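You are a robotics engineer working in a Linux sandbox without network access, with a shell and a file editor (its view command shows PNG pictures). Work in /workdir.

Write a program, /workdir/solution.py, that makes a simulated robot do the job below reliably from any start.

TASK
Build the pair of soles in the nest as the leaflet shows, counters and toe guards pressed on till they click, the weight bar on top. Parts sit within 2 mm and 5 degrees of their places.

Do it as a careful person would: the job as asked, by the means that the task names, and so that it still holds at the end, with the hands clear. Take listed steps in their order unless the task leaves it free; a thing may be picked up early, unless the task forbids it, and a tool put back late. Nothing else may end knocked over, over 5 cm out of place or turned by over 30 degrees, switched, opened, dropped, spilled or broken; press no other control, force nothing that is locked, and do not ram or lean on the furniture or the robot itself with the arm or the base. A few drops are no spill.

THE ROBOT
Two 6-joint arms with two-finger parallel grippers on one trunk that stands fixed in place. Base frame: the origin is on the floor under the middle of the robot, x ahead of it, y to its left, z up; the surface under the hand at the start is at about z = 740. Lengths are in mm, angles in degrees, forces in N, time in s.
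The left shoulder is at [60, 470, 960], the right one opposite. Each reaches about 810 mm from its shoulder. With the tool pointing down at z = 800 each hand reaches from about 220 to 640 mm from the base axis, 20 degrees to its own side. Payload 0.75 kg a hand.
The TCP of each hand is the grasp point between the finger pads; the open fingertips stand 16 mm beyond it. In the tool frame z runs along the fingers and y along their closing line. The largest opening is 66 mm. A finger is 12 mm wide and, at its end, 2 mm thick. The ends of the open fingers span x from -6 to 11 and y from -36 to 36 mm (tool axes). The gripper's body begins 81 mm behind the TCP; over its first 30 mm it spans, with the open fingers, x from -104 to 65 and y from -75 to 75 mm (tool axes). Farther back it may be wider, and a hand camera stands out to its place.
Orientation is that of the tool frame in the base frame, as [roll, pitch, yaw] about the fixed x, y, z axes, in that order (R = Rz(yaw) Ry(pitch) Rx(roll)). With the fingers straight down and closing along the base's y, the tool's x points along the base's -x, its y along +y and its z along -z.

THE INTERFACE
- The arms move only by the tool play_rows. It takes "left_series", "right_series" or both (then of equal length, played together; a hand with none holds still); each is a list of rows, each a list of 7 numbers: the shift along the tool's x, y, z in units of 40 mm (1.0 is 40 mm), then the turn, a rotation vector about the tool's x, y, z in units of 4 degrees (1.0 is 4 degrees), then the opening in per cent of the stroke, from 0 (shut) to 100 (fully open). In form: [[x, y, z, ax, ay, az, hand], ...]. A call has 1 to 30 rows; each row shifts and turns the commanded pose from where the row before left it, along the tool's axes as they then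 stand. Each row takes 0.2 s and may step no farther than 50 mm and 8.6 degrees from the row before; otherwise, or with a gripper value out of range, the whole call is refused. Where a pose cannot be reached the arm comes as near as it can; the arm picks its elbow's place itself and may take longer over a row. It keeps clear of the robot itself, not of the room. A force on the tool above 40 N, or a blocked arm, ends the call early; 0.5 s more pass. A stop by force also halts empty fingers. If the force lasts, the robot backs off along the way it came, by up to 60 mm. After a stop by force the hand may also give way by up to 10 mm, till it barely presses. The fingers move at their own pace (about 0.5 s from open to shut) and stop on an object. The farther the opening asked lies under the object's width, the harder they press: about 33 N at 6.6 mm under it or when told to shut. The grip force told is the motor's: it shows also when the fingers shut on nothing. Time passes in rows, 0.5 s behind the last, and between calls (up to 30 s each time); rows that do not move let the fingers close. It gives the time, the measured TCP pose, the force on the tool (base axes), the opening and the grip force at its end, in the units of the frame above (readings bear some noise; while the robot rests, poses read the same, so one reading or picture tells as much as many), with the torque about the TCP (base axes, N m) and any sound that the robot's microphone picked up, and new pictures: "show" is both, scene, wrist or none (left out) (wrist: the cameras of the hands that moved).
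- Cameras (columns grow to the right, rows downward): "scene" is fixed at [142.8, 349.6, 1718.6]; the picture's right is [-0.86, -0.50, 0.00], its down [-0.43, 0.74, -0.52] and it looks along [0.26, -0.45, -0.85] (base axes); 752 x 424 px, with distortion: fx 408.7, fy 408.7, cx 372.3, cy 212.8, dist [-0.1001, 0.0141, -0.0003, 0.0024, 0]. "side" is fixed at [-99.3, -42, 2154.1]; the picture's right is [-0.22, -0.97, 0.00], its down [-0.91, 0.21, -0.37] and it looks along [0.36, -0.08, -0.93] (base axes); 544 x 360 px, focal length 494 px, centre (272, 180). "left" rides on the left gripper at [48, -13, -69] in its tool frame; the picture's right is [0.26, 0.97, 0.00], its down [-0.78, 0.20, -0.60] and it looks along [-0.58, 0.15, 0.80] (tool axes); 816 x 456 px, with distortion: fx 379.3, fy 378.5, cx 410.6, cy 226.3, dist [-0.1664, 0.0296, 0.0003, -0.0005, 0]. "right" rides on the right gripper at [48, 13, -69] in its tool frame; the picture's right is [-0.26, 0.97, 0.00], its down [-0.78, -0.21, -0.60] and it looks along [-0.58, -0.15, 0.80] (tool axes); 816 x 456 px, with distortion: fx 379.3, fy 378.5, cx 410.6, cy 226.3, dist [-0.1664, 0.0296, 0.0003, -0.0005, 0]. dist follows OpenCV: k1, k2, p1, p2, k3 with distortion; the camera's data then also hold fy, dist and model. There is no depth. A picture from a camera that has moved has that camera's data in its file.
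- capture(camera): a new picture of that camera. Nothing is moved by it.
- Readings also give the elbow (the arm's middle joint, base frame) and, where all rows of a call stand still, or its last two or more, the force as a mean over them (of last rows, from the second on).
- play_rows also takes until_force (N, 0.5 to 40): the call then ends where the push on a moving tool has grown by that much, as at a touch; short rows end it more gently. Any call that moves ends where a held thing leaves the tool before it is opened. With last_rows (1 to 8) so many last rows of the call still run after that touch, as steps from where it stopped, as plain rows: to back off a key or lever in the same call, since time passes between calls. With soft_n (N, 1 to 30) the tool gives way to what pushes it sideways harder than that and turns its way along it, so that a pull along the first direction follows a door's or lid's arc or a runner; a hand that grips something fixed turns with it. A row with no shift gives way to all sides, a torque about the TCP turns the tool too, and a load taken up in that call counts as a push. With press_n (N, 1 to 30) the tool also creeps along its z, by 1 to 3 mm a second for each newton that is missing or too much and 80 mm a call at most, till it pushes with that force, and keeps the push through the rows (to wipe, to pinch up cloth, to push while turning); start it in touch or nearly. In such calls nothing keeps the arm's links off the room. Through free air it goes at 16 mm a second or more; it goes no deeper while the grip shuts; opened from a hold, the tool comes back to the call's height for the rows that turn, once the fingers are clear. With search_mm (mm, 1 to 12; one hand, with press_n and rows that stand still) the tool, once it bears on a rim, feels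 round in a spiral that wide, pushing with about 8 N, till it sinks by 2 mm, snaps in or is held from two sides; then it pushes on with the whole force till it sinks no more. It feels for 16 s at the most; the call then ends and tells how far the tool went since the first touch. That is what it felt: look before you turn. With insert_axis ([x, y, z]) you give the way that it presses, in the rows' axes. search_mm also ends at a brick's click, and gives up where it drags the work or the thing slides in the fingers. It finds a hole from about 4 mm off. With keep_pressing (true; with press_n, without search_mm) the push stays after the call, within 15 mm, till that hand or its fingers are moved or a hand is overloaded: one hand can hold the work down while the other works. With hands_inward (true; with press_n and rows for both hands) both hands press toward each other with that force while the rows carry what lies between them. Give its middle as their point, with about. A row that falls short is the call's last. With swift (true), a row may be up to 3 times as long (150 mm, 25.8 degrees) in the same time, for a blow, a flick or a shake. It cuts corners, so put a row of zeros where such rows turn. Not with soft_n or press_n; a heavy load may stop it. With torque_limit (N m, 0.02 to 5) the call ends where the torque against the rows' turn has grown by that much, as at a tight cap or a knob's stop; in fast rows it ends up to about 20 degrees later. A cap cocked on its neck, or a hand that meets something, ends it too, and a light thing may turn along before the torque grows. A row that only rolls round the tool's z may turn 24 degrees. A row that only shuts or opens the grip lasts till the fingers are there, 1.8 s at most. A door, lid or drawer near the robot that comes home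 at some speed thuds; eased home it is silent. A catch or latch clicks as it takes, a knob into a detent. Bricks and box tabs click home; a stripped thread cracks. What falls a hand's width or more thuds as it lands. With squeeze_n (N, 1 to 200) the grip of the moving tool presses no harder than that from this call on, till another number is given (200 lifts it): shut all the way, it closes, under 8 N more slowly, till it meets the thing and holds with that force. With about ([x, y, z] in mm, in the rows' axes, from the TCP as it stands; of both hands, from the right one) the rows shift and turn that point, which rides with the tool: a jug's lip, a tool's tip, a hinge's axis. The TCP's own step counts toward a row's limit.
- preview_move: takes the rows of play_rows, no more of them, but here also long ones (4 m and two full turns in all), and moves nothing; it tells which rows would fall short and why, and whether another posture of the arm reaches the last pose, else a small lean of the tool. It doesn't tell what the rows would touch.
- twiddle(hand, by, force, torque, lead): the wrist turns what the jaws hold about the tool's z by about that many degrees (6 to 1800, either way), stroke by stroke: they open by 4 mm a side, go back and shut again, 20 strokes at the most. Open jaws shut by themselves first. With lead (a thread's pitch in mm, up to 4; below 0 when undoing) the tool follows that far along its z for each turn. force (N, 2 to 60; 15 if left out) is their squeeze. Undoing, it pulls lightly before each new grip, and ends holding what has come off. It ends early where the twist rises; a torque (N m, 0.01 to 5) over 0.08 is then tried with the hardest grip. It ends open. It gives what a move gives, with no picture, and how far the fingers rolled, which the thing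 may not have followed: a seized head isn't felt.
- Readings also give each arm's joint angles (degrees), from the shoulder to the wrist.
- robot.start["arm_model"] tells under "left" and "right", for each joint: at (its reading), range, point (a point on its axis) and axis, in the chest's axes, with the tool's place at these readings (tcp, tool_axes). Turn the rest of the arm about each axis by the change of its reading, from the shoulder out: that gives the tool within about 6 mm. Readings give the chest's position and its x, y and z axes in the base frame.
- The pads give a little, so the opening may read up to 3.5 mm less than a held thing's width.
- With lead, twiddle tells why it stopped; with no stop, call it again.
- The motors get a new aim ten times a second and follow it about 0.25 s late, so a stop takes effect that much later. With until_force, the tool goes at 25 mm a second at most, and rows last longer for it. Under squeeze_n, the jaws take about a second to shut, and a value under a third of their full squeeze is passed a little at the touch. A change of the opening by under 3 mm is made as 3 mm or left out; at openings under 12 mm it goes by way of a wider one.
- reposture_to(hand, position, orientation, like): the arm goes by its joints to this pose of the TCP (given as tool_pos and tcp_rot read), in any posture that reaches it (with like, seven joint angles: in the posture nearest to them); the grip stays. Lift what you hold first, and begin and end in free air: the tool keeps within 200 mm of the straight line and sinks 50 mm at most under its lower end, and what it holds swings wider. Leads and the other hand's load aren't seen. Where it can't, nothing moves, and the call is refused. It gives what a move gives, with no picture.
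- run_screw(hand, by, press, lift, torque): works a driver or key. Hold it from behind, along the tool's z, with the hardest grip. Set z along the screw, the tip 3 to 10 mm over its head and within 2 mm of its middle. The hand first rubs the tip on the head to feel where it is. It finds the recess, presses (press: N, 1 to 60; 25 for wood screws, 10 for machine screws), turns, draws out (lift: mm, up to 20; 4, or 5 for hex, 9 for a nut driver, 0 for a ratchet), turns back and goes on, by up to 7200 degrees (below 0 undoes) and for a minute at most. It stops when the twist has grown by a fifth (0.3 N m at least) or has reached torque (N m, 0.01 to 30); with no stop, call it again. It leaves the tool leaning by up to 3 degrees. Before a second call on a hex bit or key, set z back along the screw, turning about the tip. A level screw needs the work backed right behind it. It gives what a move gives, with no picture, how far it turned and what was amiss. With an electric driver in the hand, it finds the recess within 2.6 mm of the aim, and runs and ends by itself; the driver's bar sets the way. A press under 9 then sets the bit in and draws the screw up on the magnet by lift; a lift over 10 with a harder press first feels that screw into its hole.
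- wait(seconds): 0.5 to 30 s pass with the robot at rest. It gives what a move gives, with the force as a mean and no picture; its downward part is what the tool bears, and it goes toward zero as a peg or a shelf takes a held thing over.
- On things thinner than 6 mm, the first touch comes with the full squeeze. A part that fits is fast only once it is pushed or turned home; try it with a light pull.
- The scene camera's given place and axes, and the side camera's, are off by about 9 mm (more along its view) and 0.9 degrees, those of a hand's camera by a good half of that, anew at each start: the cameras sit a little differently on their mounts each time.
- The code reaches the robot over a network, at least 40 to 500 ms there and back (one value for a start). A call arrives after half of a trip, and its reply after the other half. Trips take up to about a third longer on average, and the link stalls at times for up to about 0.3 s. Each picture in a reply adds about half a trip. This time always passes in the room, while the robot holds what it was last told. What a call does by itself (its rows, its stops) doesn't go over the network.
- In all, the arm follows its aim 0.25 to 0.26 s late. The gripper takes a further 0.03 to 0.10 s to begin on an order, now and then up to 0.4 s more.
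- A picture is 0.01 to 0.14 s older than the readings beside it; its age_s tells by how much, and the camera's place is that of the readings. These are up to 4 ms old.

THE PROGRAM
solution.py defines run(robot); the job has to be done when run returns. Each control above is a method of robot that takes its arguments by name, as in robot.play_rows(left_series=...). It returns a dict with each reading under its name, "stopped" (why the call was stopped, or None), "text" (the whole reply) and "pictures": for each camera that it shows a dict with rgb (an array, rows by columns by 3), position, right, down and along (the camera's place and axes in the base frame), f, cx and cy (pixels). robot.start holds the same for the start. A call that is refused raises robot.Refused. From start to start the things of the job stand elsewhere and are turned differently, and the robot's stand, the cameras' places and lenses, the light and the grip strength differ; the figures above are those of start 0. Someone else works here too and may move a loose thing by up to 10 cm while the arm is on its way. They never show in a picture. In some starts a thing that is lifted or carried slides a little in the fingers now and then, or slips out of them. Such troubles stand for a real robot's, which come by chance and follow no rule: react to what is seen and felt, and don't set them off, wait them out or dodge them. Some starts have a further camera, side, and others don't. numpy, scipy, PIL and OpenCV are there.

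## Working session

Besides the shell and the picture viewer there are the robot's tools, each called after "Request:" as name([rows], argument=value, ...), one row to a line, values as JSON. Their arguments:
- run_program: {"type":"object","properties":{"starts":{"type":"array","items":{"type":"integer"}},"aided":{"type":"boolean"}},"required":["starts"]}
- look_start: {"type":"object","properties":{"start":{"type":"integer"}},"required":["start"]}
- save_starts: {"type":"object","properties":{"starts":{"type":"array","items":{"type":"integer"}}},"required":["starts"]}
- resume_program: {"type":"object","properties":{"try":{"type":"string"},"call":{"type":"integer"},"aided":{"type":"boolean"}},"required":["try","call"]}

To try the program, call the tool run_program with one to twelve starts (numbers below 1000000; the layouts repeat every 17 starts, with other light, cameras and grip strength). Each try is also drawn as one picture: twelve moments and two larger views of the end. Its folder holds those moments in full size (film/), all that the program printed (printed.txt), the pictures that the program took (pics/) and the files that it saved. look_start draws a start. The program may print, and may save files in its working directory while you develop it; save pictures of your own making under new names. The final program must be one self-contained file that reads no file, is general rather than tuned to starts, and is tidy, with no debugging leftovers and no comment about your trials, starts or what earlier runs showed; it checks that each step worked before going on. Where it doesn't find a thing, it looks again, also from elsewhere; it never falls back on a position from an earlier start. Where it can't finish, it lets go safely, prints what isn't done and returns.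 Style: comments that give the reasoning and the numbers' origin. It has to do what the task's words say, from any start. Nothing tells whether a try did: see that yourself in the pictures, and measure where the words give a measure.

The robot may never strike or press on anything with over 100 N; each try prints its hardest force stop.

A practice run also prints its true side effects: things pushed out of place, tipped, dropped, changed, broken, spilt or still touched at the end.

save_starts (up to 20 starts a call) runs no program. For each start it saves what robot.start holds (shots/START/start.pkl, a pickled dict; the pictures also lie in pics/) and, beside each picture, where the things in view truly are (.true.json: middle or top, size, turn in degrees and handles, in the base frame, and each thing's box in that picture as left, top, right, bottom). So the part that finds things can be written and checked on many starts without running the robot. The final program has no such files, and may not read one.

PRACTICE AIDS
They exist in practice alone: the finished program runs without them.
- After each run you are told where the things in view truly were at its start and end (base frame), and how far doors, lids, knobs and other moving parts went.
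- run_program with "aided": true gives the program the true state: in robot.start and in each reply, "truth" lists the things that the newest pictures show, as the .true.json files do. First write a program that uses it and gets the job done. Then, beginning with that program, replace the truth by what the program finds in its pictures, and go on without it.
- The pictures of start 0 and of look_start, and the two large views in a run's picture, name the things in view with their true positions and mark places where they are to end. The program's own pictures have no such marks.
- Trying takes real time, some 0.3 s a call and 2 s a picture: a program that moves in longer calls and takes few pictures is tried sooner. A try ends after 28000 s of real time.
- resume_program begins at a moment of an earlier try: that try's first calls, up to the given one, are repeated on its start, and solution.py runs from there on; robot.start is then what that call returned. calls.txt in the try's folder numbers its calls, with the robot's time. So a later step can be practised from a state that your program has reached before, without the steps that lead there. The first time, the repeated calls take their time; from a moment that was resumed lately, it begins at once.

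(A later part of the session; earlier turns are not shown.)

```bash
cd /workdir; ls runs | tail -5; wc -l src/*.py; cat runs/032_start24/out.txt | head -150
```

```text
031_start30
031_start32
031_start33
031_start34
032_start24
    84 src/a_geom.py
   188 src/b_shapes.py
   285 src/c_picture.py
    96 src/d_kin.py
   167 src/e_map.py
   287 src/f_arm.py
   209 src/g_find.py
    91 src/h_room.py
   295 src/i_bench.py
   233 src/j_grasp.py
   416 src/k_job.py
  2351 total
restoring ['/workdir/runs/031_start24/ck/0354_866.4.pkl'] /workdir/runs/032_start24
 358   878   hunt left toe guard 3 [643.89 216.62 739.96] 90
 358   878  carry left toe guard [643.89 216.62 739.96] left [380. 240. 740.] 45.0
 359   884  view (33, 36) [-0.35  3.51  0.04  2.27  1.02 -3.35] [641.12 218.8  739.9 ]
 360   886  view (63, 65) [-0.38  0.59  0.24  0.88  0.11  0.48] [640.44 218.98 740.15]
 360   886    servo [-1.42 -0.81] 1.67 -1.97 0.3
 362   890    dip -3.11 -1.9
 363   891  grip 7.8 3.4 28.8 [ 1.18 -1.74  4.1 ] 5.3
 363   891 SETBACK the fingers did not find it
 364   892  carry left toe guard [640.44 218.98 740.15] left [380. 240. 740.] 45.0
 366   903  view (76, 76) [ 0.43 -2.67  0.34 -0.16  0.07 -3.02] [642.59 217.32 740.41]
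 367   905  view (62, 62) [ 0.05  0.28  0.13 -0.1   0.09  0.01] [642.44 217.56 740.55]
 367   905    servo [-1.87  0.79] 2.04 1.6 0.03
 369   910    dip -0.6 -0.5
 370   910  grip 8.2 3.4 28.8 [-1.89  0.69  1.38] 2.1
 370   910 SETBACK the fingers did not find it
 371   912  carry left toe guard [642.44 217.56 740.55] left [380. 240. 740.] 45.0
 371   912 SETBACK a pose is out of reach
 371   912  carry left toe guard [642.44 217.56 740.55] left [380. 240. 740.] 45.0
 372   919  view (43, 44) [ 0.25  0.31  0.01 -0.03 -0.   -0.42] [642.43 217.96 740.56]
 373   921  view (61, 61) [-0.3   0.08  0.16 -0.07 -0.   -0.09] [642.15 217.83 740.72]
 373   921    servo [0.38 0.77] 0.87 0.07 0.05
 375   925    dip -0.43 1.7
 376   926  grip 7.4 3.4 28.8 [ 0.86 -0.76  2.05] 5.2
 376   926 SETBACK the fingers did not find it
 377   928  carry left toe guard [642.15 217.83 740.72] left [380. 240. 740.] 45.0
 379   939  view (42, 42) [-0.61 -1.27  0.02  0.06  0.05 -0.52] [642.5  216.46 740.72]
 380   941  view (78, 79) [ 0.01  0.11  0.03  0.2  -0.01  0.03] [642.44 216.55 740.74]
 380   941    servo [1.18 0.53] 1.31 -0.29 0.08
 382   945    dip -2.04 0.7
 383   946  grip 7.4 3.4 28.8 [ 2.5  -0.47  3.95] 5.0
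 383   946 SETBACK the fingers did not find it
 384   947  carry left toe guard [642.44 216.55 740.74] left [380. 240. 740.] 45.0
 386   958  view (76, 76) [ 0.89 -1.25  0.06  0.01  0.   -1.93] [643.91 216.15 740.76]
 387   960  view (72, 72) [ 0.01  0.46  0.09 -0.07  0.01  0.12] [643.64 216.52 740.87]
 387   960    servo [-0.57  1.59] 1.71 0.43 0.01
 389   965  grip 7.0 3.4 28.6 [1.6  0.19 3.22] 4.4
 389   965 SETBACK the fingers did not find it
 390   966  carry left toe guard [643.64 216.52 740.87] left [380. 240. 740.] 45.0
 390   966 SETBACK a pose is out of reach
 390   966  carry left toe guard [643.64 216.52 740.87] left [380. 240. 740.] 45.0
 391   973  view (40, 40) [ 0.74 -0.89  0.02 -0.01 -0.01 -1.02] [644.77 216.26 740.86]
 392   975  view (58, 58) [-0.42  0.02  0.12 -0.07 -0.02 -0.58] [644.42 216.02 740.98]
 392   975    servo [ 0.66 -1.15] 1.35 -2.97 0.07
 393   978    servo [-1.73  0.99] 1.99 0.97 0.03
 395   981  grip 7.4 3.4 29.0 [0.42 0.48 1.31] 4.2
 395   981 SETBACK the fingers did not find it
 396   983  carry left toe guard [644.42 216.02 740.98] left [380. 240. 740.] 45.0
 398   994  view (47, 47) [-0.42 -0.09  0.05  0.09  0.01 -0.54] [644.13 215.71 741.03]
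 399   996  view (79, 79) [-0.11  0.39  0.02  0.05 -0.03  0.08] [643.82 215.96 741.06]
 399   996    servo [0.52 0.18] 0.57 -1.77 0.02
 401  1000  grip 7.0 3.4 29.5 [ 3.95 -1.33  3.58] 3.1
 401  1000 SETBACK the fingers did not find it
 402  1001  carry left toe guard [643.82 215.96 741.06] left [380. 240. 740.] 45.0
 403  1007  view (0, 0) [0. 0. 0. 0. 0. 0.] [643.82 215.96 741.06]
 404  1009  view (19, 27) [-0.11 -3.1   0.02  0.08  0.   -1.33] [645.52 213.36 740.99]
 404  1009    servo [ 2.65 -1.9 ] 3.31 -0.49 0.05
 405  1011    servo [-0.5   0.39] 0.66 1.54 0.16
 407  1015  grip 6.6 3.4 29.5 [ 2.23 -2.6   5.39] 5.5
 407  1015 SETBACK the fingers did not find it
 408  1016  carry left toe guard [645.52 213.36 740.99] left [380. 240. 740.] 45.0
 408  1016 SETBACK a pose is out of reach
 408  1016  carry left toe guard [645.52 213.36 740.99] left [380. 240. 740.] 45.0
 409  1023  view (0, 0) [0. 0. 0. 0. 0. 0.] [645.52 213.36 740.99]
 410  1025  view (49, 50) [ 0.64 -1.23 -0.03  0.03  0.02 -0.53] [646.73 212.7  740.92]
 410  1025    servo [ 1.72 -1.26] 2.18 0.89 0.03
 412  1029  grip 7.8 3.4 29.0 [ 1.87 -1.32  2.1 ] 3.9
 412  1029 SETBACK the fingers did not find it
 413  1030  carry left toe guard [646.73 212.7  740.92] left [380. 240. 740.] 45.0
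 415  1042  view (36, 37) [ 0.98 -3.67  0.02 -0.   -0.01  0.23] [649.57 210.17 740.82]
 416  1044  view (57, 57) [-0.46 -0.18  0.06 -0.02 -0.01 -0.37] [649.28 209.77 740.88]
 416  1044    servo [-1.98  0.18] 2.03 -0.9 0.0
 418  1048  grip 7.4 3.4 28.6 [-0.89 -0.3   1.97] 2.8
 418  1048 SETBACK the fingers did not find it
 419  1049  carry left toe guard [649.28 209.77 740.88] left [380. 240. 740.] 45.0
 421  1060  view (43, 43) [-0.67  0.15  0.01  0.03  0.   -0.42] [648.64 209.53 740.9 ]
 422  1062  view (68, 68) [-0.06  0.14  0.01  0.03 -0.01  0.03] [648.52 209.61 740.91]
 422  1062    servo [-1.19  1.39] 1.83 1.5 0.01
 424  1067    dip -2.98 -0.3
 425  1068  grip 7.8 3.4 29.3 [-0.34 -2.95  2.92] 5.2
 425  1068 SETBACK the fingers did not find it
 425  1068 TOPPLE right toe guard -90 3.52
 428  1097  view (68, 76) [ 0.25 -0.3   0.02  0.01  0.01  0.11] [ 597.84 -162.37  740.08]
 429  1099  view (73, 79) [-0.23 -0.03  0.02  0.01  0.02 -0.05] [ 597.61 -162.4   740.1 ]
 429  1099    servo [ 0.84 -0.25] 0.93 0.69 0.03
 431  1103  grip 3.1 3.4 28.7 [-0.21 -1.12 -0.88] 1.6
 435  1114    dip 0.5 6.4
 440  1126   hunt right toe guard 3 [ 411.37 -243.88  741.02] 90
 440  1126 TOPPLED right toe guard 90 [ 411.37 -243.88  741.02]
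 440  1126 TOPPLE right toe guard -100 6.14
 441  1146  view (0, 0) [-0.02  0.03  0.01  0.   -0.    0.  ] [ 411.39 -243.85  741.03]
 442  1148  view (40, 40) [-0.96  0.42 -0.18  0.48 -0.05 -0.52] [ 411.41 -242.81  740.84]
 442  1148    servo [-0.32  2.37] 2.47 -0.04 0.02
 443  1150    servo [-0.89 -0.48] 1.04 1.09 0.34
 445  1154  grip 8.2 3.4 28.9 [1.15 0.34 1.65] 6.3
 445  1154 topple setback the fingers did not find it
 446  1155  carry right toe guard [ 411.41 -242.81  740.84] right [ 400. -260.  740.] 90.0
 447  1163  view (87, 87) [ 1.15  1.81  0.17 -0.05 -0.11  0.02] [ 413.52 -243.21  740.9 ]
 448  1165  view (84, 84) [-0.1   0.03  0.09 -0.01  0.01 -0.14] [ 413.52 -243.1   740.99]
 448  1165    servo [-3.17 -2.19] 3.9 2.24 0.21
 449  1167    servo [-1.55 -0.49] 1.63 0.63 0.11
 451  1171  grip 7.4 3.4 29.1 [0.12 0.89 0.8 ] 6.2
 451  1171 SETBACK the fingers did not find it
 452  1172  carry right toe guard [ 413.52 -243.1   740.99] right [ 400. -260.  740.] 0.0
 454  1184  view (67, 75) [ 1.34  1.34  0.24  0.25  0.01 -1.35] [ 415.27 -243.85  741.15]
 455  1186  view (71, 90) [-0.1  -0.12  0.09  0.07 -0.04 -0.45] [ 415.13 -243.79  741.24]
 455  1186    servo [-0.96 -0.99] 1.44 0.39 0.05
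 457  1190  grip 7.8 3.4 29.2 [0.14 0.62 1.06] 3.9
 457  1190 SETBACK the fingers did not find it
 458  1191  carry right toe guard [ 415.13 -243.79  741.24] right [ 400. -260.  740.] 90.0
 460  1203  view (50, 50) [-0.41  1.18  0.05 -0.05  0.01 -2.65] [ 416.1  -243.    741.24]
 461  1205  view (66, 66) [-0.09  0.01  0.01 -0.03  0.03  0.05] [ 416.09 -242.92  741.25]
 461  1205    servo [ 0.77 -1.  ] 1.29 -1.09 0.03
 463  1209  grip 7.0 3.4 29.0 [0.22 0.08 0.91] 4.1
 463  1209 SETBACK the fingers did not find it
 464  1210  carry right toe guard [ 416.09 -242.92  741.25] right [ 400. -260.  740.] 90.0
 465  1217  view (91, 91) [-0.16  1.45  0.04 -0.05  0.02 -0.38] [ 417.42 -242.34  741.23]
 466  1219  view (86, 86) [-0.04  0.14  0.02 -0.02  0.02 -0.02] [ 417.54 -242.26  741.24]
 466  1219    servo [-0.1  -0.61] 0.62 0.01 0.05
 468  1223  grip 7.4 3.4 28.9 [-0.09  0.97  0.54] 4.9
 468  1223 SETBACK the fingers did not find it
 469  1224  carry right toe guard [ 417.54 -242.26  741.24] right [ 400. -260.  740.] 0.0
 471  1236  view (67, 73) [ 1.42  1.76  0.06  0.09  0.01 -0.77] [ 419.64 -243.11  741.21]
 472  1238  view (72, 88) [ 0.15 -0.34  0.03  0.03 -0.02 -0.44] [ 419.36 -243.36  741.25]
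 472  1238    servo [ 0.47 -2.21] 2.34 -0.12 0.02
 473  1240    servo [-0.36  0.25] 0.5 -0.39 0.01
 475  1243  grip 7.8 3.4 28.8 [1.76 1.03 0.66] 5.7
 475  1243 SETBACK the fingers did not find it
 476  1244  carry right toe guard [ 419.36 -243.36  741.25] right [ 400. -260.  740.] 135.0
 477  1251  view (29, 30) [-0.43  2.86 -0.    0.01 -0.01 -2.36] [ 422.   -242.17  741.12]
 478  1253  view (47, 65) [ 0.54 -0.41 -0.03 -0.02 -0.02 -0.46] [ 421.73 -242.79  741.11]
 478  1253    servo [-2.58  0.65] 2.7 -0.23 0.04
 479  1255    servo [ 1.52 -0.24] 1.62 1.1 0.26
 481  1258  grip 8.2 3.4 29.3 [-0.87  2.96  0.94] 6.3
 481  1258 SETBACK the fingers did not find it
 482  1260  carry right toe guard [ 421.73 -242.79  741.11] right [ 400. -280.  740.] 135.0
 484  1272  view (40, 40) [-1.08  0.87  0.01 -0.02  0.    0.47] [ 422.33 -241.54  741.07]
 485  1274  view (37, 39) [ 0.01  0.14  0.   -0.01  0.    0.03] [ 422.47 -241.52  741.07]
 485  1274    servo [-0.87 -0.96] 1.31 0.13 0.08
 487  1277  grip 2.7 3.4 29.0 [-1.32  0.73  0.36] 1.4
 496  1302   hunt right toe guard 3 [ 405.3  -278.5   740.08] 0
 496  1302 toe guard right [ 405.3  -278.5   740.08] cost 1.28 right 10.0
 497  1307  view (73, 77) [-0.03 -0.19 -0.03 -0.01  0.01  0.1 ] [ 405.41 -278.35  740.04]
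 498  1310  view (73, 74) [-0.17  0.12 -0.06 -0.    0.01  0.28] [ 405.51 -278.53  739.98]
 498  1310    servo [ 0.11 -0.61] 0.65 -0.18 0.04
 500  1313  grip 3.1 3.4 28.9 [0.41 0.71 0.  ] 1.1
 502  1321  held (46, 48) [ 0.16 -0.79 -0.02  0.41  0.7   0.44] 3.1 [-0.11 -0.04 -0.13 -0.   -0.01  0.05]
 502  1321    servo [5.36 5.06] 7.63 8.03 0.59
 503  1324    servo [2.4  2.55] 3.72 -1.87 0.49
 504  1325    servo [ 0.17 -0.19] 0.3 -1.26 0.49
```

```bash
cd /workdir; cp -r src src_032; sed -n 150,400p runs/032_start24/out.txt | cut -c1-150; cat src/j_grasp.py
```

```text
 504  1325    servo [ 0.17 -0.19] 0.3 -1.26 0.49
 505  1325  held (47, 48) [-0.05 -0.06  0.04 -0.24  0.16 -0.17] 3.1 [-0.1  -0.3  -0.03 -0.09 -0.01  0.09]
 505  1325    servo [ 0.54 -0.17] 0.79 -1.16 0.17
 506  1327    servo [-0.24  0.26] 0.38 -1.17 0.35
 507  1327  held (47, 48) [ 0.    0.03  0.14  0.29  0.13 -0.23] 3.1 [-0.11 -0.09  0.06 -0.08  0.03  0.08]
 507  1327    servo [-0.38  0.31] 0.62 -1.09 0.3
 508  1328    dip -1.64 0.5
 509  1330  held (49, 49) [-0.17 -0.11 -0.24 -0.09  0.17  0.23] 3.5 [-0.56 -0.17 -0.25 -0.05  0.16  0.12]
 509  1330   down [1.28 0.93] 6.8 [0.48 1.03 0.71 0.31 0.13 0.41]
 510  1332    dip 0.82 5.2
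 511  1333    dip 0.92 4.1
 512  1334    dip 0.84 5.9
 513  1336    dip 0.82 7.9
 514  1337    press 0 14 [ 0.  -0.2 17.1] [ 473.02 -113.4   786.27] [ 0.88 -0.2   0.07] False
   ## heard: snap
 515  1338    press 0 18 [-5.5 -5.3 19.8] [ 472.64 -113.91  785.36] [ 0.86 -0.22  0.18] True
 516  1339   let go [ 0.67 -0.15] [-0.23  0.55 -0.32  0.2   0.17  0.2 ]
 520  1349   after (146, 175) [1.06 1.01] [-0.67 -0.67 -0.43  1.61  1.88 -0.28] [ 455.11 -107.84  757.49]
 520  1349 RESULT toe guard right True
 520  1349 TOPPLE left heel counter 90 14.85
 522  1371  view (60, 65) [-0.14 -0.72 -0.02  0.    0.   -0.43] [563.28 200.89 739.95]
 523  1373  view (66, 66) [-0.2   0.1  -0.01  0.01 -0.   -0.16] [563.43 201.06 739.94]
 523  1373    servo [2.25 0.37] 2.29 -2.16 0.06
 524  1376    servo [1.04 1.1 ] 1.51 1.33 0.03
 526  1380  grip 3.1 3.4 28.5 [-2.13  1.07 -2.41] 0.3
 530  1389    dip -0.71 0.9
 535  1403   hunt left heel counter 3 [497.22 171.26 740.43] 90
 535  1403 TOPPLED left heel counter 90 [497.22 171.26 740.43]
 535  1403 TOPPLE left heel counter -100 inf
 535  1403  carry left heel counter [497.22 171.26 740.43] left [400. 260. 740.] 45.0
 536  1428  view (48, 50) [ 0.06  0.04 -0.04 -0.02  0.12  0.65] [497.18 171.32 740.38]
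 537  1430  view (51, 51) [-0.01  0.07 -0.12  0.06  0.07 -0.31] [497.13 171.29 740.25]
 537  1430    servo [-1.4   1.74] 2.29 1.73 0.06
 538  1432    servo [-0.27 -0.04] 0.29 0.47 0.13
 540  1435  grip 2.7 3.4 29.1 [-2.17  0.75 -0.36] 0.7
 548  1456   hunt left heel counter 3 [397.69 249.8  739.84] 0
 548  1456 TOPPLE left heel counter 100 3.9
 549  1479  view (57, 57) [-0.19  0.27 -0.04  0.    0.   -0.13] [397.99 249.67 739.8 ]
 550  1482  view (57, 58) [ 0.08 -0.   -0.05  0.   -0.    0.16] [397.92 249.63 739.76]
 550  1482    servo [-1.35 -0.48] 1.47 0.48 0.01
 552  1486  grip 3.1 3.4 28.7 [-0.73  1.61  0.05] -0.3
 560  1507   hunt left heel counter 3 [379.14 238.89 740.53] 90
 560  1507 TOPPLED left heel counter 90 [379.14 238.89 740.53]
 560  1507  carry left heel counter [379.14 238.89 740.53] left [380. 240. 740.] 45.0
 561  1519  view (78, 78) [-0.24  0.27 -0.04 -0.1   0.1   0.37] [378.79 238.83 740.47]
 562  1521  view (65, 65) [ 0.05  0.11 -0.06 -0.01  0.02 -0.01] [378.72 238.92 740.4 ]
 562  1521    servo [-0.36  0.74] 0.84 0.76 0.05
 564  1525  grip 2.7 3.4 28.8 [-0.42 -0.23 -0.15] -0.1
 572  1545   hunt left heel counter 3 [372.57 227.26 739.89] 0
 572  1545 heel counter left [372.57 227.26 739.89] cost 0.84 left 0.0
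 573  1551  view (39, 43) [-0.2   0.29 -0.02 -0.   -0.   -0.56] [372.89 227.11 739.87]
 574  1553  view (39, 40) [-0.14 -0.21 -0.03 -0.   -0.01  0.43] [372.91 227.36 739.84]
 574  1553    servo [-1.56  0.77] 1.78 -1.08 0.02
 575  1555    servo [ 1.1  -1.65] 2.04 -1.52 0.1
 576  1557    servo [1.31 0.69] 1.48 -1.71 0.17
 578  1560  grip 3.1 3.4 28.3 [0.03 0.87 0.73] -0.3
 580  1568  held (35, 37) [-0.18 -1.05 -0.15 -0.27  0.01 -2.1 ] 3.1 [ 0.22 -0.11 -0.2  -0.02  0.01  0.05]
 580  1568    servo [-1.23 -4.44] 5.59 6.49 0.7
 581  1570    servo [-2.14 -2.49] 3.29 -2.49 0.62
 582  1572    servo [-0.54 -2.05] 2.21 -2.49 0.46
 583  1574    servo [-0.13 -1.4 ] 1.48 -1.35 0.29
 584  1576    servo [-0.54 -0.97] 1.15 -0.95 0.34
 585  1577    servo [-0.71  0.22] 0.76 -0.47 0.25
 586  1579    servo [-0.29  0.23] 0.55 -0.47 0.21
 587  1579  held (37, 37) [ 0.03 -0.05 -0.06  0.05 -0.04  0.21] 3.1 [ 0.12  0.05 -0.31 -0.02 -0.03  0.05]
 587  1579    servo [-0.19  0.19] 0.52 -0.41 0.18
 588  1580    dip -0.02 -1.2
 589  1582  held (37, 38) [-0.03  0.18  0.    0.25  0.1   0.17] 3.1 [-0.98  0.38 -0.64 -0.05  0.01  0.27]
 589  1582   down [1.25 1.  ] 2.9 [ 0.63 -1.    0.97  0.05  0.01  0.13]
 590  1583    dip 0.76 2.7
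 591  1585    dip 1.55 1.9
 592  1586    dip 1.04 4.4
 593  1587    dip 0.76 6.9
 594  1588    dip 0.77 6.6
 595  1590    press 0 14 [ 2.6 -8.  17.6] [275.89  -9.43 792.64] [ 0.99  0.16 -0.  ] False
 596  1590    press 0 18 [-1.4  2.7 18.8] [275.79  -9.43 792.64] [ 0.99  0.16 -0.  ] False
 597  1592    press 1.5 22 [-5.   7.4 19.8] [276.    -9.23 792.42] [-0.39 -0.11  0.  ] False
   ## heard: snap
 598  1593    press 3 26 [-6.   9.1 23.5] [276.46  -9.01 792.41] [-1.67 -0.07  0.2 ] True
 599  1594   let go [ 0.98 -0.07] [-0.55 -0.65 -1.59  0.05  2.88 -0.15]
 603  1604   after (152, 179) [ 0.94 -0.32] [ 0.46  0.53 -0.42  0.08 -0.25 -0.46] [304.91  -8.91 757.41]
 603  1604 RESULT heel counter left True
 603  1604 TOPPLE right heel counter 90 3.14
 606  1633  view (36, 36) [-0.12  0.15  0.01  0.    0.    0.38] [ 492.46 -294.51  740.06]
 607  1636  view (46, 51) [-0.09 -0.28 -0.01  0.    0.   -0.21] [ 492.52 -294.22  740.05]
 607  1636    servo [-4.44 -1.81] 4.8 2.43 0.09
 608  1638    servo [-0.31 -0.17] 0.37 -1.63 0.02
 610  1642    dip -1.03 -0.5
 611  1644  grip 3.1 3.4 29.1 [ 0.9  -1.24 -0.73] 0.6
 619  1666   hunt right heel counter 3 [ 479.84 -289.04  740.89] 90
 619  1666 TOPPLED right heel counter 90 [ 479.84 -289.04  740.89]
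 619  1666  carry right heel counter [ 479.84 -289.04  740.89] right [ 420. -320.  740.] -45.0
 620  1674  view (52, 54) [ 0.39 -0.4   0.02 -0.15 -0.03 -0.92] [ 479.44 -289.42  740.92]
 621  1677  view (64, 76) [ 0.41 -0.22  0.17 -0.14 -0.13  0.61] [ 479.19 -289.82  741.09]
 621  1677    servo [-1.79 -3.55] 3.99 2.07 0.11
 622  1679    servo [ 0.52 -0.98] 1.18 -0.37 0.0
 624  1682  grip 2.7 3.4 28.8 [1.06 0.13 0.46] 0.6
 632  1705   hunt right heel counter 3 [ 411.79 -308.6   739.85] 0
 632  1705 heel counter right [ 411.79 -308.6   739.85] cost 0.85 right 0.0
 634  1716  view (70, 76) [ 0.06  0.3  -0.03  0.   -0.01 -0.39] [ 411.61 -308.85  739.82]
 635  1718  view (56, 56) [-0.46  0.17 -0.01  0.    0.    0.62] [ 411.95 -309.19  739.81]
 635  1718    servo [ 1.15 -1.16] 1.67 -0.39 0.01
 636  1720    servo [-0.18 -0.14] 0.23 -0.39 0.09
 638  1723    dip -0.3 1.1
 639  1724  grip 3.1 3.4 28.9 [-0.4   0.98  0.1 ] 0.1
 642  1734  held (42, 42) [ 0.02 -0.47  0.21  0.57 -0.13 -1.22] 3.1 [ 0.14 -0.09  0.19  0.   -0.01  0.02]
 642  1734    servo [3.45 7.46] 8.89 11.74 0.66
 643  1737    servo [1.32 2.81] 3.15 0.9 0.74
 644  1738    servo [-0.33 -0.14] 0.58 0.23 1.3
 645  1738  held (38, 42) [ 0.05 -0.13  0.06 -0.46 -0.39 -0.16] 3.1 [ 0.25 -0.06 -0.01  0.01 -0.    0.06]
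 645  1738    servo [-0.34  0.19] 0.9 0.32 1.5
 646  1740    servo [-0.14  0.32] 0.75 0.21 1.46
 647  1740  held (39, 40) [ 0.01 -0.03  0.08 -0.07 -0.21 -0.08] 3.1 [ 0.18 -0.12 -0.08 -0.06 -0.03  0.05]
 647  1740    servo [-0.18  0.32] 0.82 0.26 1.6
 648  1742    dip 0.77 0.9
 649  1744    dip 0.17 2.0
 650  1745  held (40, 41) [ 0.13  0.03  0.23  0.09 -0.51  0.53] 3.1 [ 0.69 -1.37 -0.06 -0.01 -0.07 -0.18]
 650  1745   down [1.83 1.29] 3.5 [-0.87  0.98  0.86  0.24 -0.59  0.75]
 651  1747    dip 0.58 4.9
 652  1748    press 0 14 [ 1.2  2.6 14.3] [ 276.34 -107.42  792.19] [ 1.   -0.11  0.  ] False
 653  1749    press 0 18 [-0.7  2.6 17.5] [ 275.92 -107.32  791.68] [ 0.99 -0.01 -0.1 ] False
   ## heard: snap
 654  1750    press 1.5 22 [-5.3 -5.  19.4] [ 276.45 -107.8   791.31] [-0.44 -0.32 -0.49] True
 655  1751   let go [ 2.66 -0.78] [-1.54  0.98 -1.36  0.47  0.95  1.23]
 659  1760   after (120, 167) [ 0.45 -0.17] [ 0.09  0.29 -0.22 -0.1   0.01  0.3 ] [ 304.67 -110.17  757.66]
 659  1760 RESULT heel counter right True
cpu 189.921431967 sim 1760.4

# ---------------------------------------------------------------- choosing a grasp

WAIST = (-20.0, -3.4)  # where a right sole is narrowest and its sides are parallel
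# Per kind: the fingertips' height over its underside, and how far it sinks below its seat's rim.
# A wall is taken high enough for the inner finger to stay clear of the midsole.
HOLD = {'outsole': (4.0, POCKET_DEPTH), 'midsole': (5.0, 6.0), 'shank': (0.5, 4.0),
        'heel cushion': (2.0, 8.0), 'side pad': (2.0, 8.0), 'ball pad': (2.0, 8.0),
        'toe guard': (12.0, 8.0), 'heel counter': (18.0, 8.0), 'insole': (0.7, 26.0),
        'weight bar': (3.0, PIN_HEIGHT - 22)}
PITCHES = (0, 10, -10, 20, -20, 28, -28, 35, -35, 42, -42, 47, 52, 57)  # till the body meets the table
LEEWAY = 11.0  # the fingers open by this much more than the width of what they take
BAR_WEIGHT, BAR_LEVERAGE = 5.0, 485.0  # farther out than this, the shoulder barely lifts the bar
FACE = np.mgrid[-3.5:8.5:13j, 0:0:1j, -8:16:49j].reshape(3, -1).T  # a finger's inner face


class Grasp:
    """A hand's pose in a thing's frame, the width between the fingers, and a cost."""

    def __init__(self, tips, heading, pitch, top, width, cost, leeway=LEEWAY, rough=False):
        # A leaning finger has one corner lower. The middle of what it touches goes to the point,
        # since a curved wall turns in the pinch until it stands square there.
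        face = apply(hand_pose((0, 0, 0), heading, pitch), FACE)
        lowest = face[:, 2].min()
        middle = face[face[:, 2] <= lowest + top - tips[2]].mean(0)
        self.hand = hand_pose(tips - np.r_[middle[:2], lowest], heading, pitch)
        self.tips, self.width, self.opening = tips[2], width, min(width + leeway, STROKE)
        self.rough = rough  # the thing may turn in the fingers, so this only serves to fetch it
        self.cost = cost + (pitch / (20 * DEG)) ** 2 + 0.5 * (pitch < 0)
        self.release = self.hand  # the hand's pose over the place where the thing is put


def rolling_grasps(thing):
    """All ways to pinch a fallen wall by an end, with a change of lean that rolls it back.

    One such turn takes it from upside down onto its back, or from there onto its base; it needs
    to come within 30 degrees only, and tips over by itself. Without a turn it is just fetched.
    """
    wanted, ways = thing.roll - ROLLS[0] * (thing.roll > ROLLS[0]), []
    for along, flip, pitch in itertools.product((0.08, 0.92), (0, np.pi), PITCHES):
        inner, outer = (apply(thing.shape.rest, wall_point(
            thing.kind, thing.foot, np.array([along]), across, lambda h: h / 2))[0] for across in (0, 1))
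        middle, normal = (inner + outer) / 2, (outer - inner) / norm(outer - inner)
        heading = np.arctan(-normal[0] / normal[1]) + flip
        # The pinch turns the wall till that end stands square between the fingers.
        squared = rotation(np.cross(normal, normal * [1, 1, 0]))
        cloud = (thing.shape.cloud - middle) @ squared.T + middle
        for lean in PITCHES:
            short = wanted - (lean - pitch) * np.cos(flip)
            if abs(short) <= 30 or lean == pitch:
                grasp = Grasp(middle - [0, 0, 3], heading, pitch * DEG, middle[2] + 7, 3.4,
                              (short / 15) ** 2, LEEWAY + 4, lean == pitch)
                hand = hand_pose((0, 0, 0), heading, lean * DEG)
                wall_then = apply(hand @ inverse(grasp.hand), cloud)
                lowest = min(wall_then[:, 2].min(), apply(hand, FACE)[:, 2].min() - 1)
                grasp.release = shift(*-wall_then[:, :2].mean(0), -lowest) @ hand
                ways.append(grasp)
    return ways


def grasps(thing):
    """All ways to take a thing, with the closing line level."""
    if thing.roll:
        return rolling_grasps(thing)
    kind, z, top = thing.kind, HOLD[thing.kind][0], thing.shape.height
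    a, b = thing.shape.outline[:, :2].max(0)
    if kind in WALLS:  # pinched, best at the middle, where it is pressed on most evenly
        along = np.linspace(0.1, 0.9, 13)
        inner, outer = (wall_point(kind, thing.foot, along, across, lambda h: h) for across in (0, 1))
        lines = [((*(p + q)[:2] / 2, np.clip(p[2] - 10, HOLD['toe guard'][0] - 1, z)),
                  np.arctan2(*(q - p)[1::-1]) + np.pi / 2, p[2], 3.4, 70 * (t - 0.5) ** 2)
                 for p, q, t in zip(inner, outer, along)]
        lines += [((x, y, top - 7), heading, top, width, cost + 3, LEEWAY, True)  # at the edge of reach
                  for (x, y, _), heading, top, width, cost in lines if top > 26]
    elif thing.foot:
        width = {'outsole': 51.0, 'midsole': 41.8, 'insole': 40.3}[kind]
        x, y = WAIST[0], -SIDES[thing.foot] * WAIST[1]
        lines = [((x, y, z), 0, top, width, 0)]
        # Next to the robot's base the hand has no room to open wide, but can pinch one side.
        for thick, tips in {'outsole': [(3.9, 5.5)], 'midsole': [(13.2, 11)]}.get(kind, ()):
            lines += [((x, y + side * (width - thick) / 2, tips), 0, top, thick, 12, LEEWAY, True)
                      for side in (-1, 1)]
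    elif kind == 'weight bar':
        lines = [((0, 0, z), np.pi / 2, top, 2 * a, 0)]
    elif period_of(kind) < 1:
        lines = [((0, 0, z), heading * DEG, top, 2 * a, 0) for heading in range(0, 180, 20)]
    else:  # across, or else end to end
        lines = [((0, 0, z), 0, top, 2 * b, 0), ((0, 0, z), np.pi / 2, top, 2 * a, 4)]
    if kind in ('shank', 'ball pad'):
        lines += [((0, 0, z), turn * DEG, top, 2 * b, 12 + abs(turn) / 5, LEEWAY + abs(turn) / 3, True)
                  for turn in (-35, -18, 18, 35)]
    if kind == 'shank':  # it may lie in a tight place
        lines += [((x, 0, z), 0, top, 2 * b, 2 + abs(x) / 8 + (LEEWAY - leeway) / 2, leeway)
                  for x in (-18, -9, 0, 9, 18) for leeway in (LEEWAY, 6)]
    if thing.pose[2, 3] > TABLE + 3 and kind not in WALLS:  # it may be half sunk into something
        lines += [((x, y, z + rise), heading, top, width, cost + 2 * rise, *rest)
                  for (x, y, _), heading, _, width, cost, *rest in lines
                  for rise in (1.5, 3, 4.5) if z + rise <= top - 1.5]
    return [Grasp(tips, heading + flip, pitch * DEG, *rest)
            for tips, heading, *rest in lines for flip in (0, np.pi) for pitch in PITCHES]


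def touches(thing):
    """All ways to set the shut fingertips on a thing's top, near its highest end."""
    rim = thing.shape.outline * (0.94 if thing.foot else 0.6) + [0, 0, thing.shape.height]
    point = rim[apply(thing.pose, rim)[:, 2].argmax()]
    return [Grasp(point, heading * DEG, pitch * DEG, point[2] + 0.1, 0, 0, 0)
            for heading in range(0, 360, 30) for pitch in PITCHES]


def turns_of(kind):
    """The turns that leave a thing as it was."""
    step = max(period_of(kind), 30 * DEG)
    return [flat(0, 0, 0, yaw) for yaw in np.arange(0, 2 * np.pi - 0.01, step)]


class Planner:
    """Weighs grasps for one thing against the arms' reach and whatever stands around."""

    def __init__(self, bench, thing, ways=grasps):
        self.bench, self.thing, self.grasps = bench, thing, ways(thing)
        self.heights = heights(bench.others(thing))
        self.near, self.far = grown(self.heights, 2), grown(self.heights, 8)
        known = grown(heights(bench.others()), 4) > TABLE
        self.unknown = grown((~bench.bare & ~known).astype('u1'), 3)

    def strain(self, arm, hand):
        """The cost of a pose to an arm: infinite out of reach, high near a limit."""
        joints = arm.solve(hand, 2.1 * DEG)
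        if joints is None or arm.solve(raised(hand, TRAVEL + 40 - hand[2, 3]), 2.1 * DEG) is None:
            return np.inf
        spare = np.minimum(joints - arm.linkage.low, arm.linkage.high - joints).min()
        return (max(0, 1 - spare / (20 * DEG)) * 4 + 5 * (arm.solve(hand, 4 * DEG) is None)
                + max(0, 1 - arm.room(joints) / 20) * 4
                + max(0, 1 - (joints[2] - arm.linkage.crank) / (60 * DEG)) * 5
                + max(0, arm.leverage(hand) - BAR_LEVERAGE) / 30 * (self.thing.kind == 'weight bar'))

    def crowding(self, arm, hand, opening):
        """The cost of what stands near the hand: infinite if it would be touched."""
        fingers, body = apply(hand, finger_points(opening)), apply(hand, BODY)
        level = np.maximum(fingers[:, 2], fingers[:, 2].min() + 2)
        if ((at_cells(self.heights, fingers) > level).any()
                or (at_cells(self.far, body) > body[:, 2] - 8).any()
                or self.bench.leaflet.touches(np.vstack([body, fingers]), 6)):
            return np.inf
        low = fingers[fingers[:, 2] < TABLE + 14]
        return (5 * (at_cells(self.near, fingers) > level).any()
                + 1.5 * (at_cells(self.far, fingers) > level + 2).any()
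                + 3 * at_cells(self.unknown, low).sum() / max(len(low), 1)
                + 3 * at_cells(self.unknown, body[body[:, 2] < TABLE + 30]).any()
                + 2 * self.bench.leaflet.touches(body, 25))

    def best(self, start, goals, exact=True):
        """The cheapest (cost, arm, grasp, goal) that takes the thing from start to one of goals."""
        options = []
        for arm, grasp in itertools.product(self.bench.arms.values(), self.grasps):
            first = np.inf if exact and grasp.rough else grasp.cost + self.strain(arm, start @ grasp.hand)
            # A grasp that has not led to the goal before makes way for one that is nearly as good.
            first += 2 * sum(arm is other and abs(grasp.hand - tried.hand)[:3, :3].max() < 0.2
                             for other, tried in self.thing.tried)
            for k, goal in enumerate(goals if first < np.inf else ()):
                turn = abs(wrap(yaw_of(goal) - yaw_of(start)))
                cost = first + 2 * self.strain(arm, goal @ grasp.release) + 0.2 * turn
                if cost < np.inf:
                    options.append((cost, arm, grasp, k))
        best = (np.inf, None, None, None)
        for cost, arm, grasp, k in sorted(options, key=lambda option: option[0]):
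            if cost >= best[0]:
                break
            cost += self.crowding(arm, start @ grasp.hand, grasp.opening)
            if cost < best[0]:
                cost += self.crowding(arm, goals[k] @ grasp.release, grasp.opening)
            if cost < best[0]:
                best = (cost, arm, grasp, k)
        return best

    def free_spots(self):
        """Poses on the bare table where the thing has room, with the fingers, in the arms' middle."""
        taken = grown(((self.heights > TABLE) | (self.unknown > 0)).astype('u1'), 12)
        spots = []
        for x, y, yaw in itertools.product(range(240, 560, 20), range(-400, 401, 20),
                                           np.arange(0, period_of(self.thing.kind), np.pi / 4)):
            pose = flat(x, y, TABLE, yaw)
            if not at_cells(taken, footprint(self.thing, pose)).any():
                spots.append(pose)
        return spots

    def by_way_of_table(self, start, goals=()):
        """The cheapest way to a spot from which the goals are in reach: (cost, arm, grasp, spot)."""
        best = (np.inf, None, None, None)
        if self.best(start, [start], exact=False)[0] == np.inf:
            return best
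        shoulders = np.array([arm.linkage.shoulder[:2] for arm in self.bench.arms.values()])
        if not goals:
            shoulders = shoulders[None, norm(shoulders - start[:2, 3]).argmin()]
        spots = sorted(self.free_spots(), key=lambda pose: max(
            norm(shoulders - pose[:2, 3]).max(), 400) + 0.2 * norm(start[:2, 3] - pose[:2, 3]))
        for tried, spot in enumerate(spots[:120]):
            if tried >= 16 and best[0] < np.inf:
                break
            cost, arm, grasp, _ = self.best(start, [spot], exact=False)
            if cost < best[0] and (goals or self.thing.roll):  # a fallen wall may need a further turn
                cost += self.best(spot, goals or [spot])[0]
            if cost < best[0]:
                best = (cost, arm, grasp, spot)
        return best

    def slid_nearer(self):
        """The hand's pose after the shortest slide over bare table that lets it lift the held bar."""
        arm, outline = self.thing.holder, apply(self.thing.pose, self.thing.shape.outline)
        options = [(max(arm.leverage(arm.hand), BAR_LEVERAGE), arm.hand)]
        for angle in np.arange(0, 360, 10) * DEG:
            for way in range(10, 201, 10):
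                move = shift(*way * about_z(angle)[:, 0])
                hand, swept = move @ arm.hand, apply(move, outline)
                if ((at_cells(self.far, swept) > TABLE).any() or at_cells(self.unknown, swept).mean() > 0.1
                        or arm.solve(hand, 2 * DEG) is None or not self.bench.clear_of_leaflet(arm, hand, 6)):
                    break
                options.append((max(arm.leverage(hand), BAR_LEVERAGE) + way / 100, hand))
        return min(options, key=lambda option: option[0])[1]

    def spot_for_held(self):
        """A near and easy spot where the hand can set down what it holds."""
        arm, grasp, best = self.thing.holder, self.thing.grasp, (np.inf, None)
        costs = [(norm((spot - self.thing.pose)[:2, 3]) / 50 + self.strain(arm, spot @ grasp.release), spot)
                 for spot in self.free_spots()]
        for cost, spot in sorted(costs, key=lambda pair: pair[0]):
            if cost < best[0]:
                cost += self.crowding(arm, spot @ grasp.release, grasp.opening)
                best = (cost, spot) if cost < best[0] else best
        if best[1] is None:
            raise Setback('there is no room to set it down')
        return best[1]
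```

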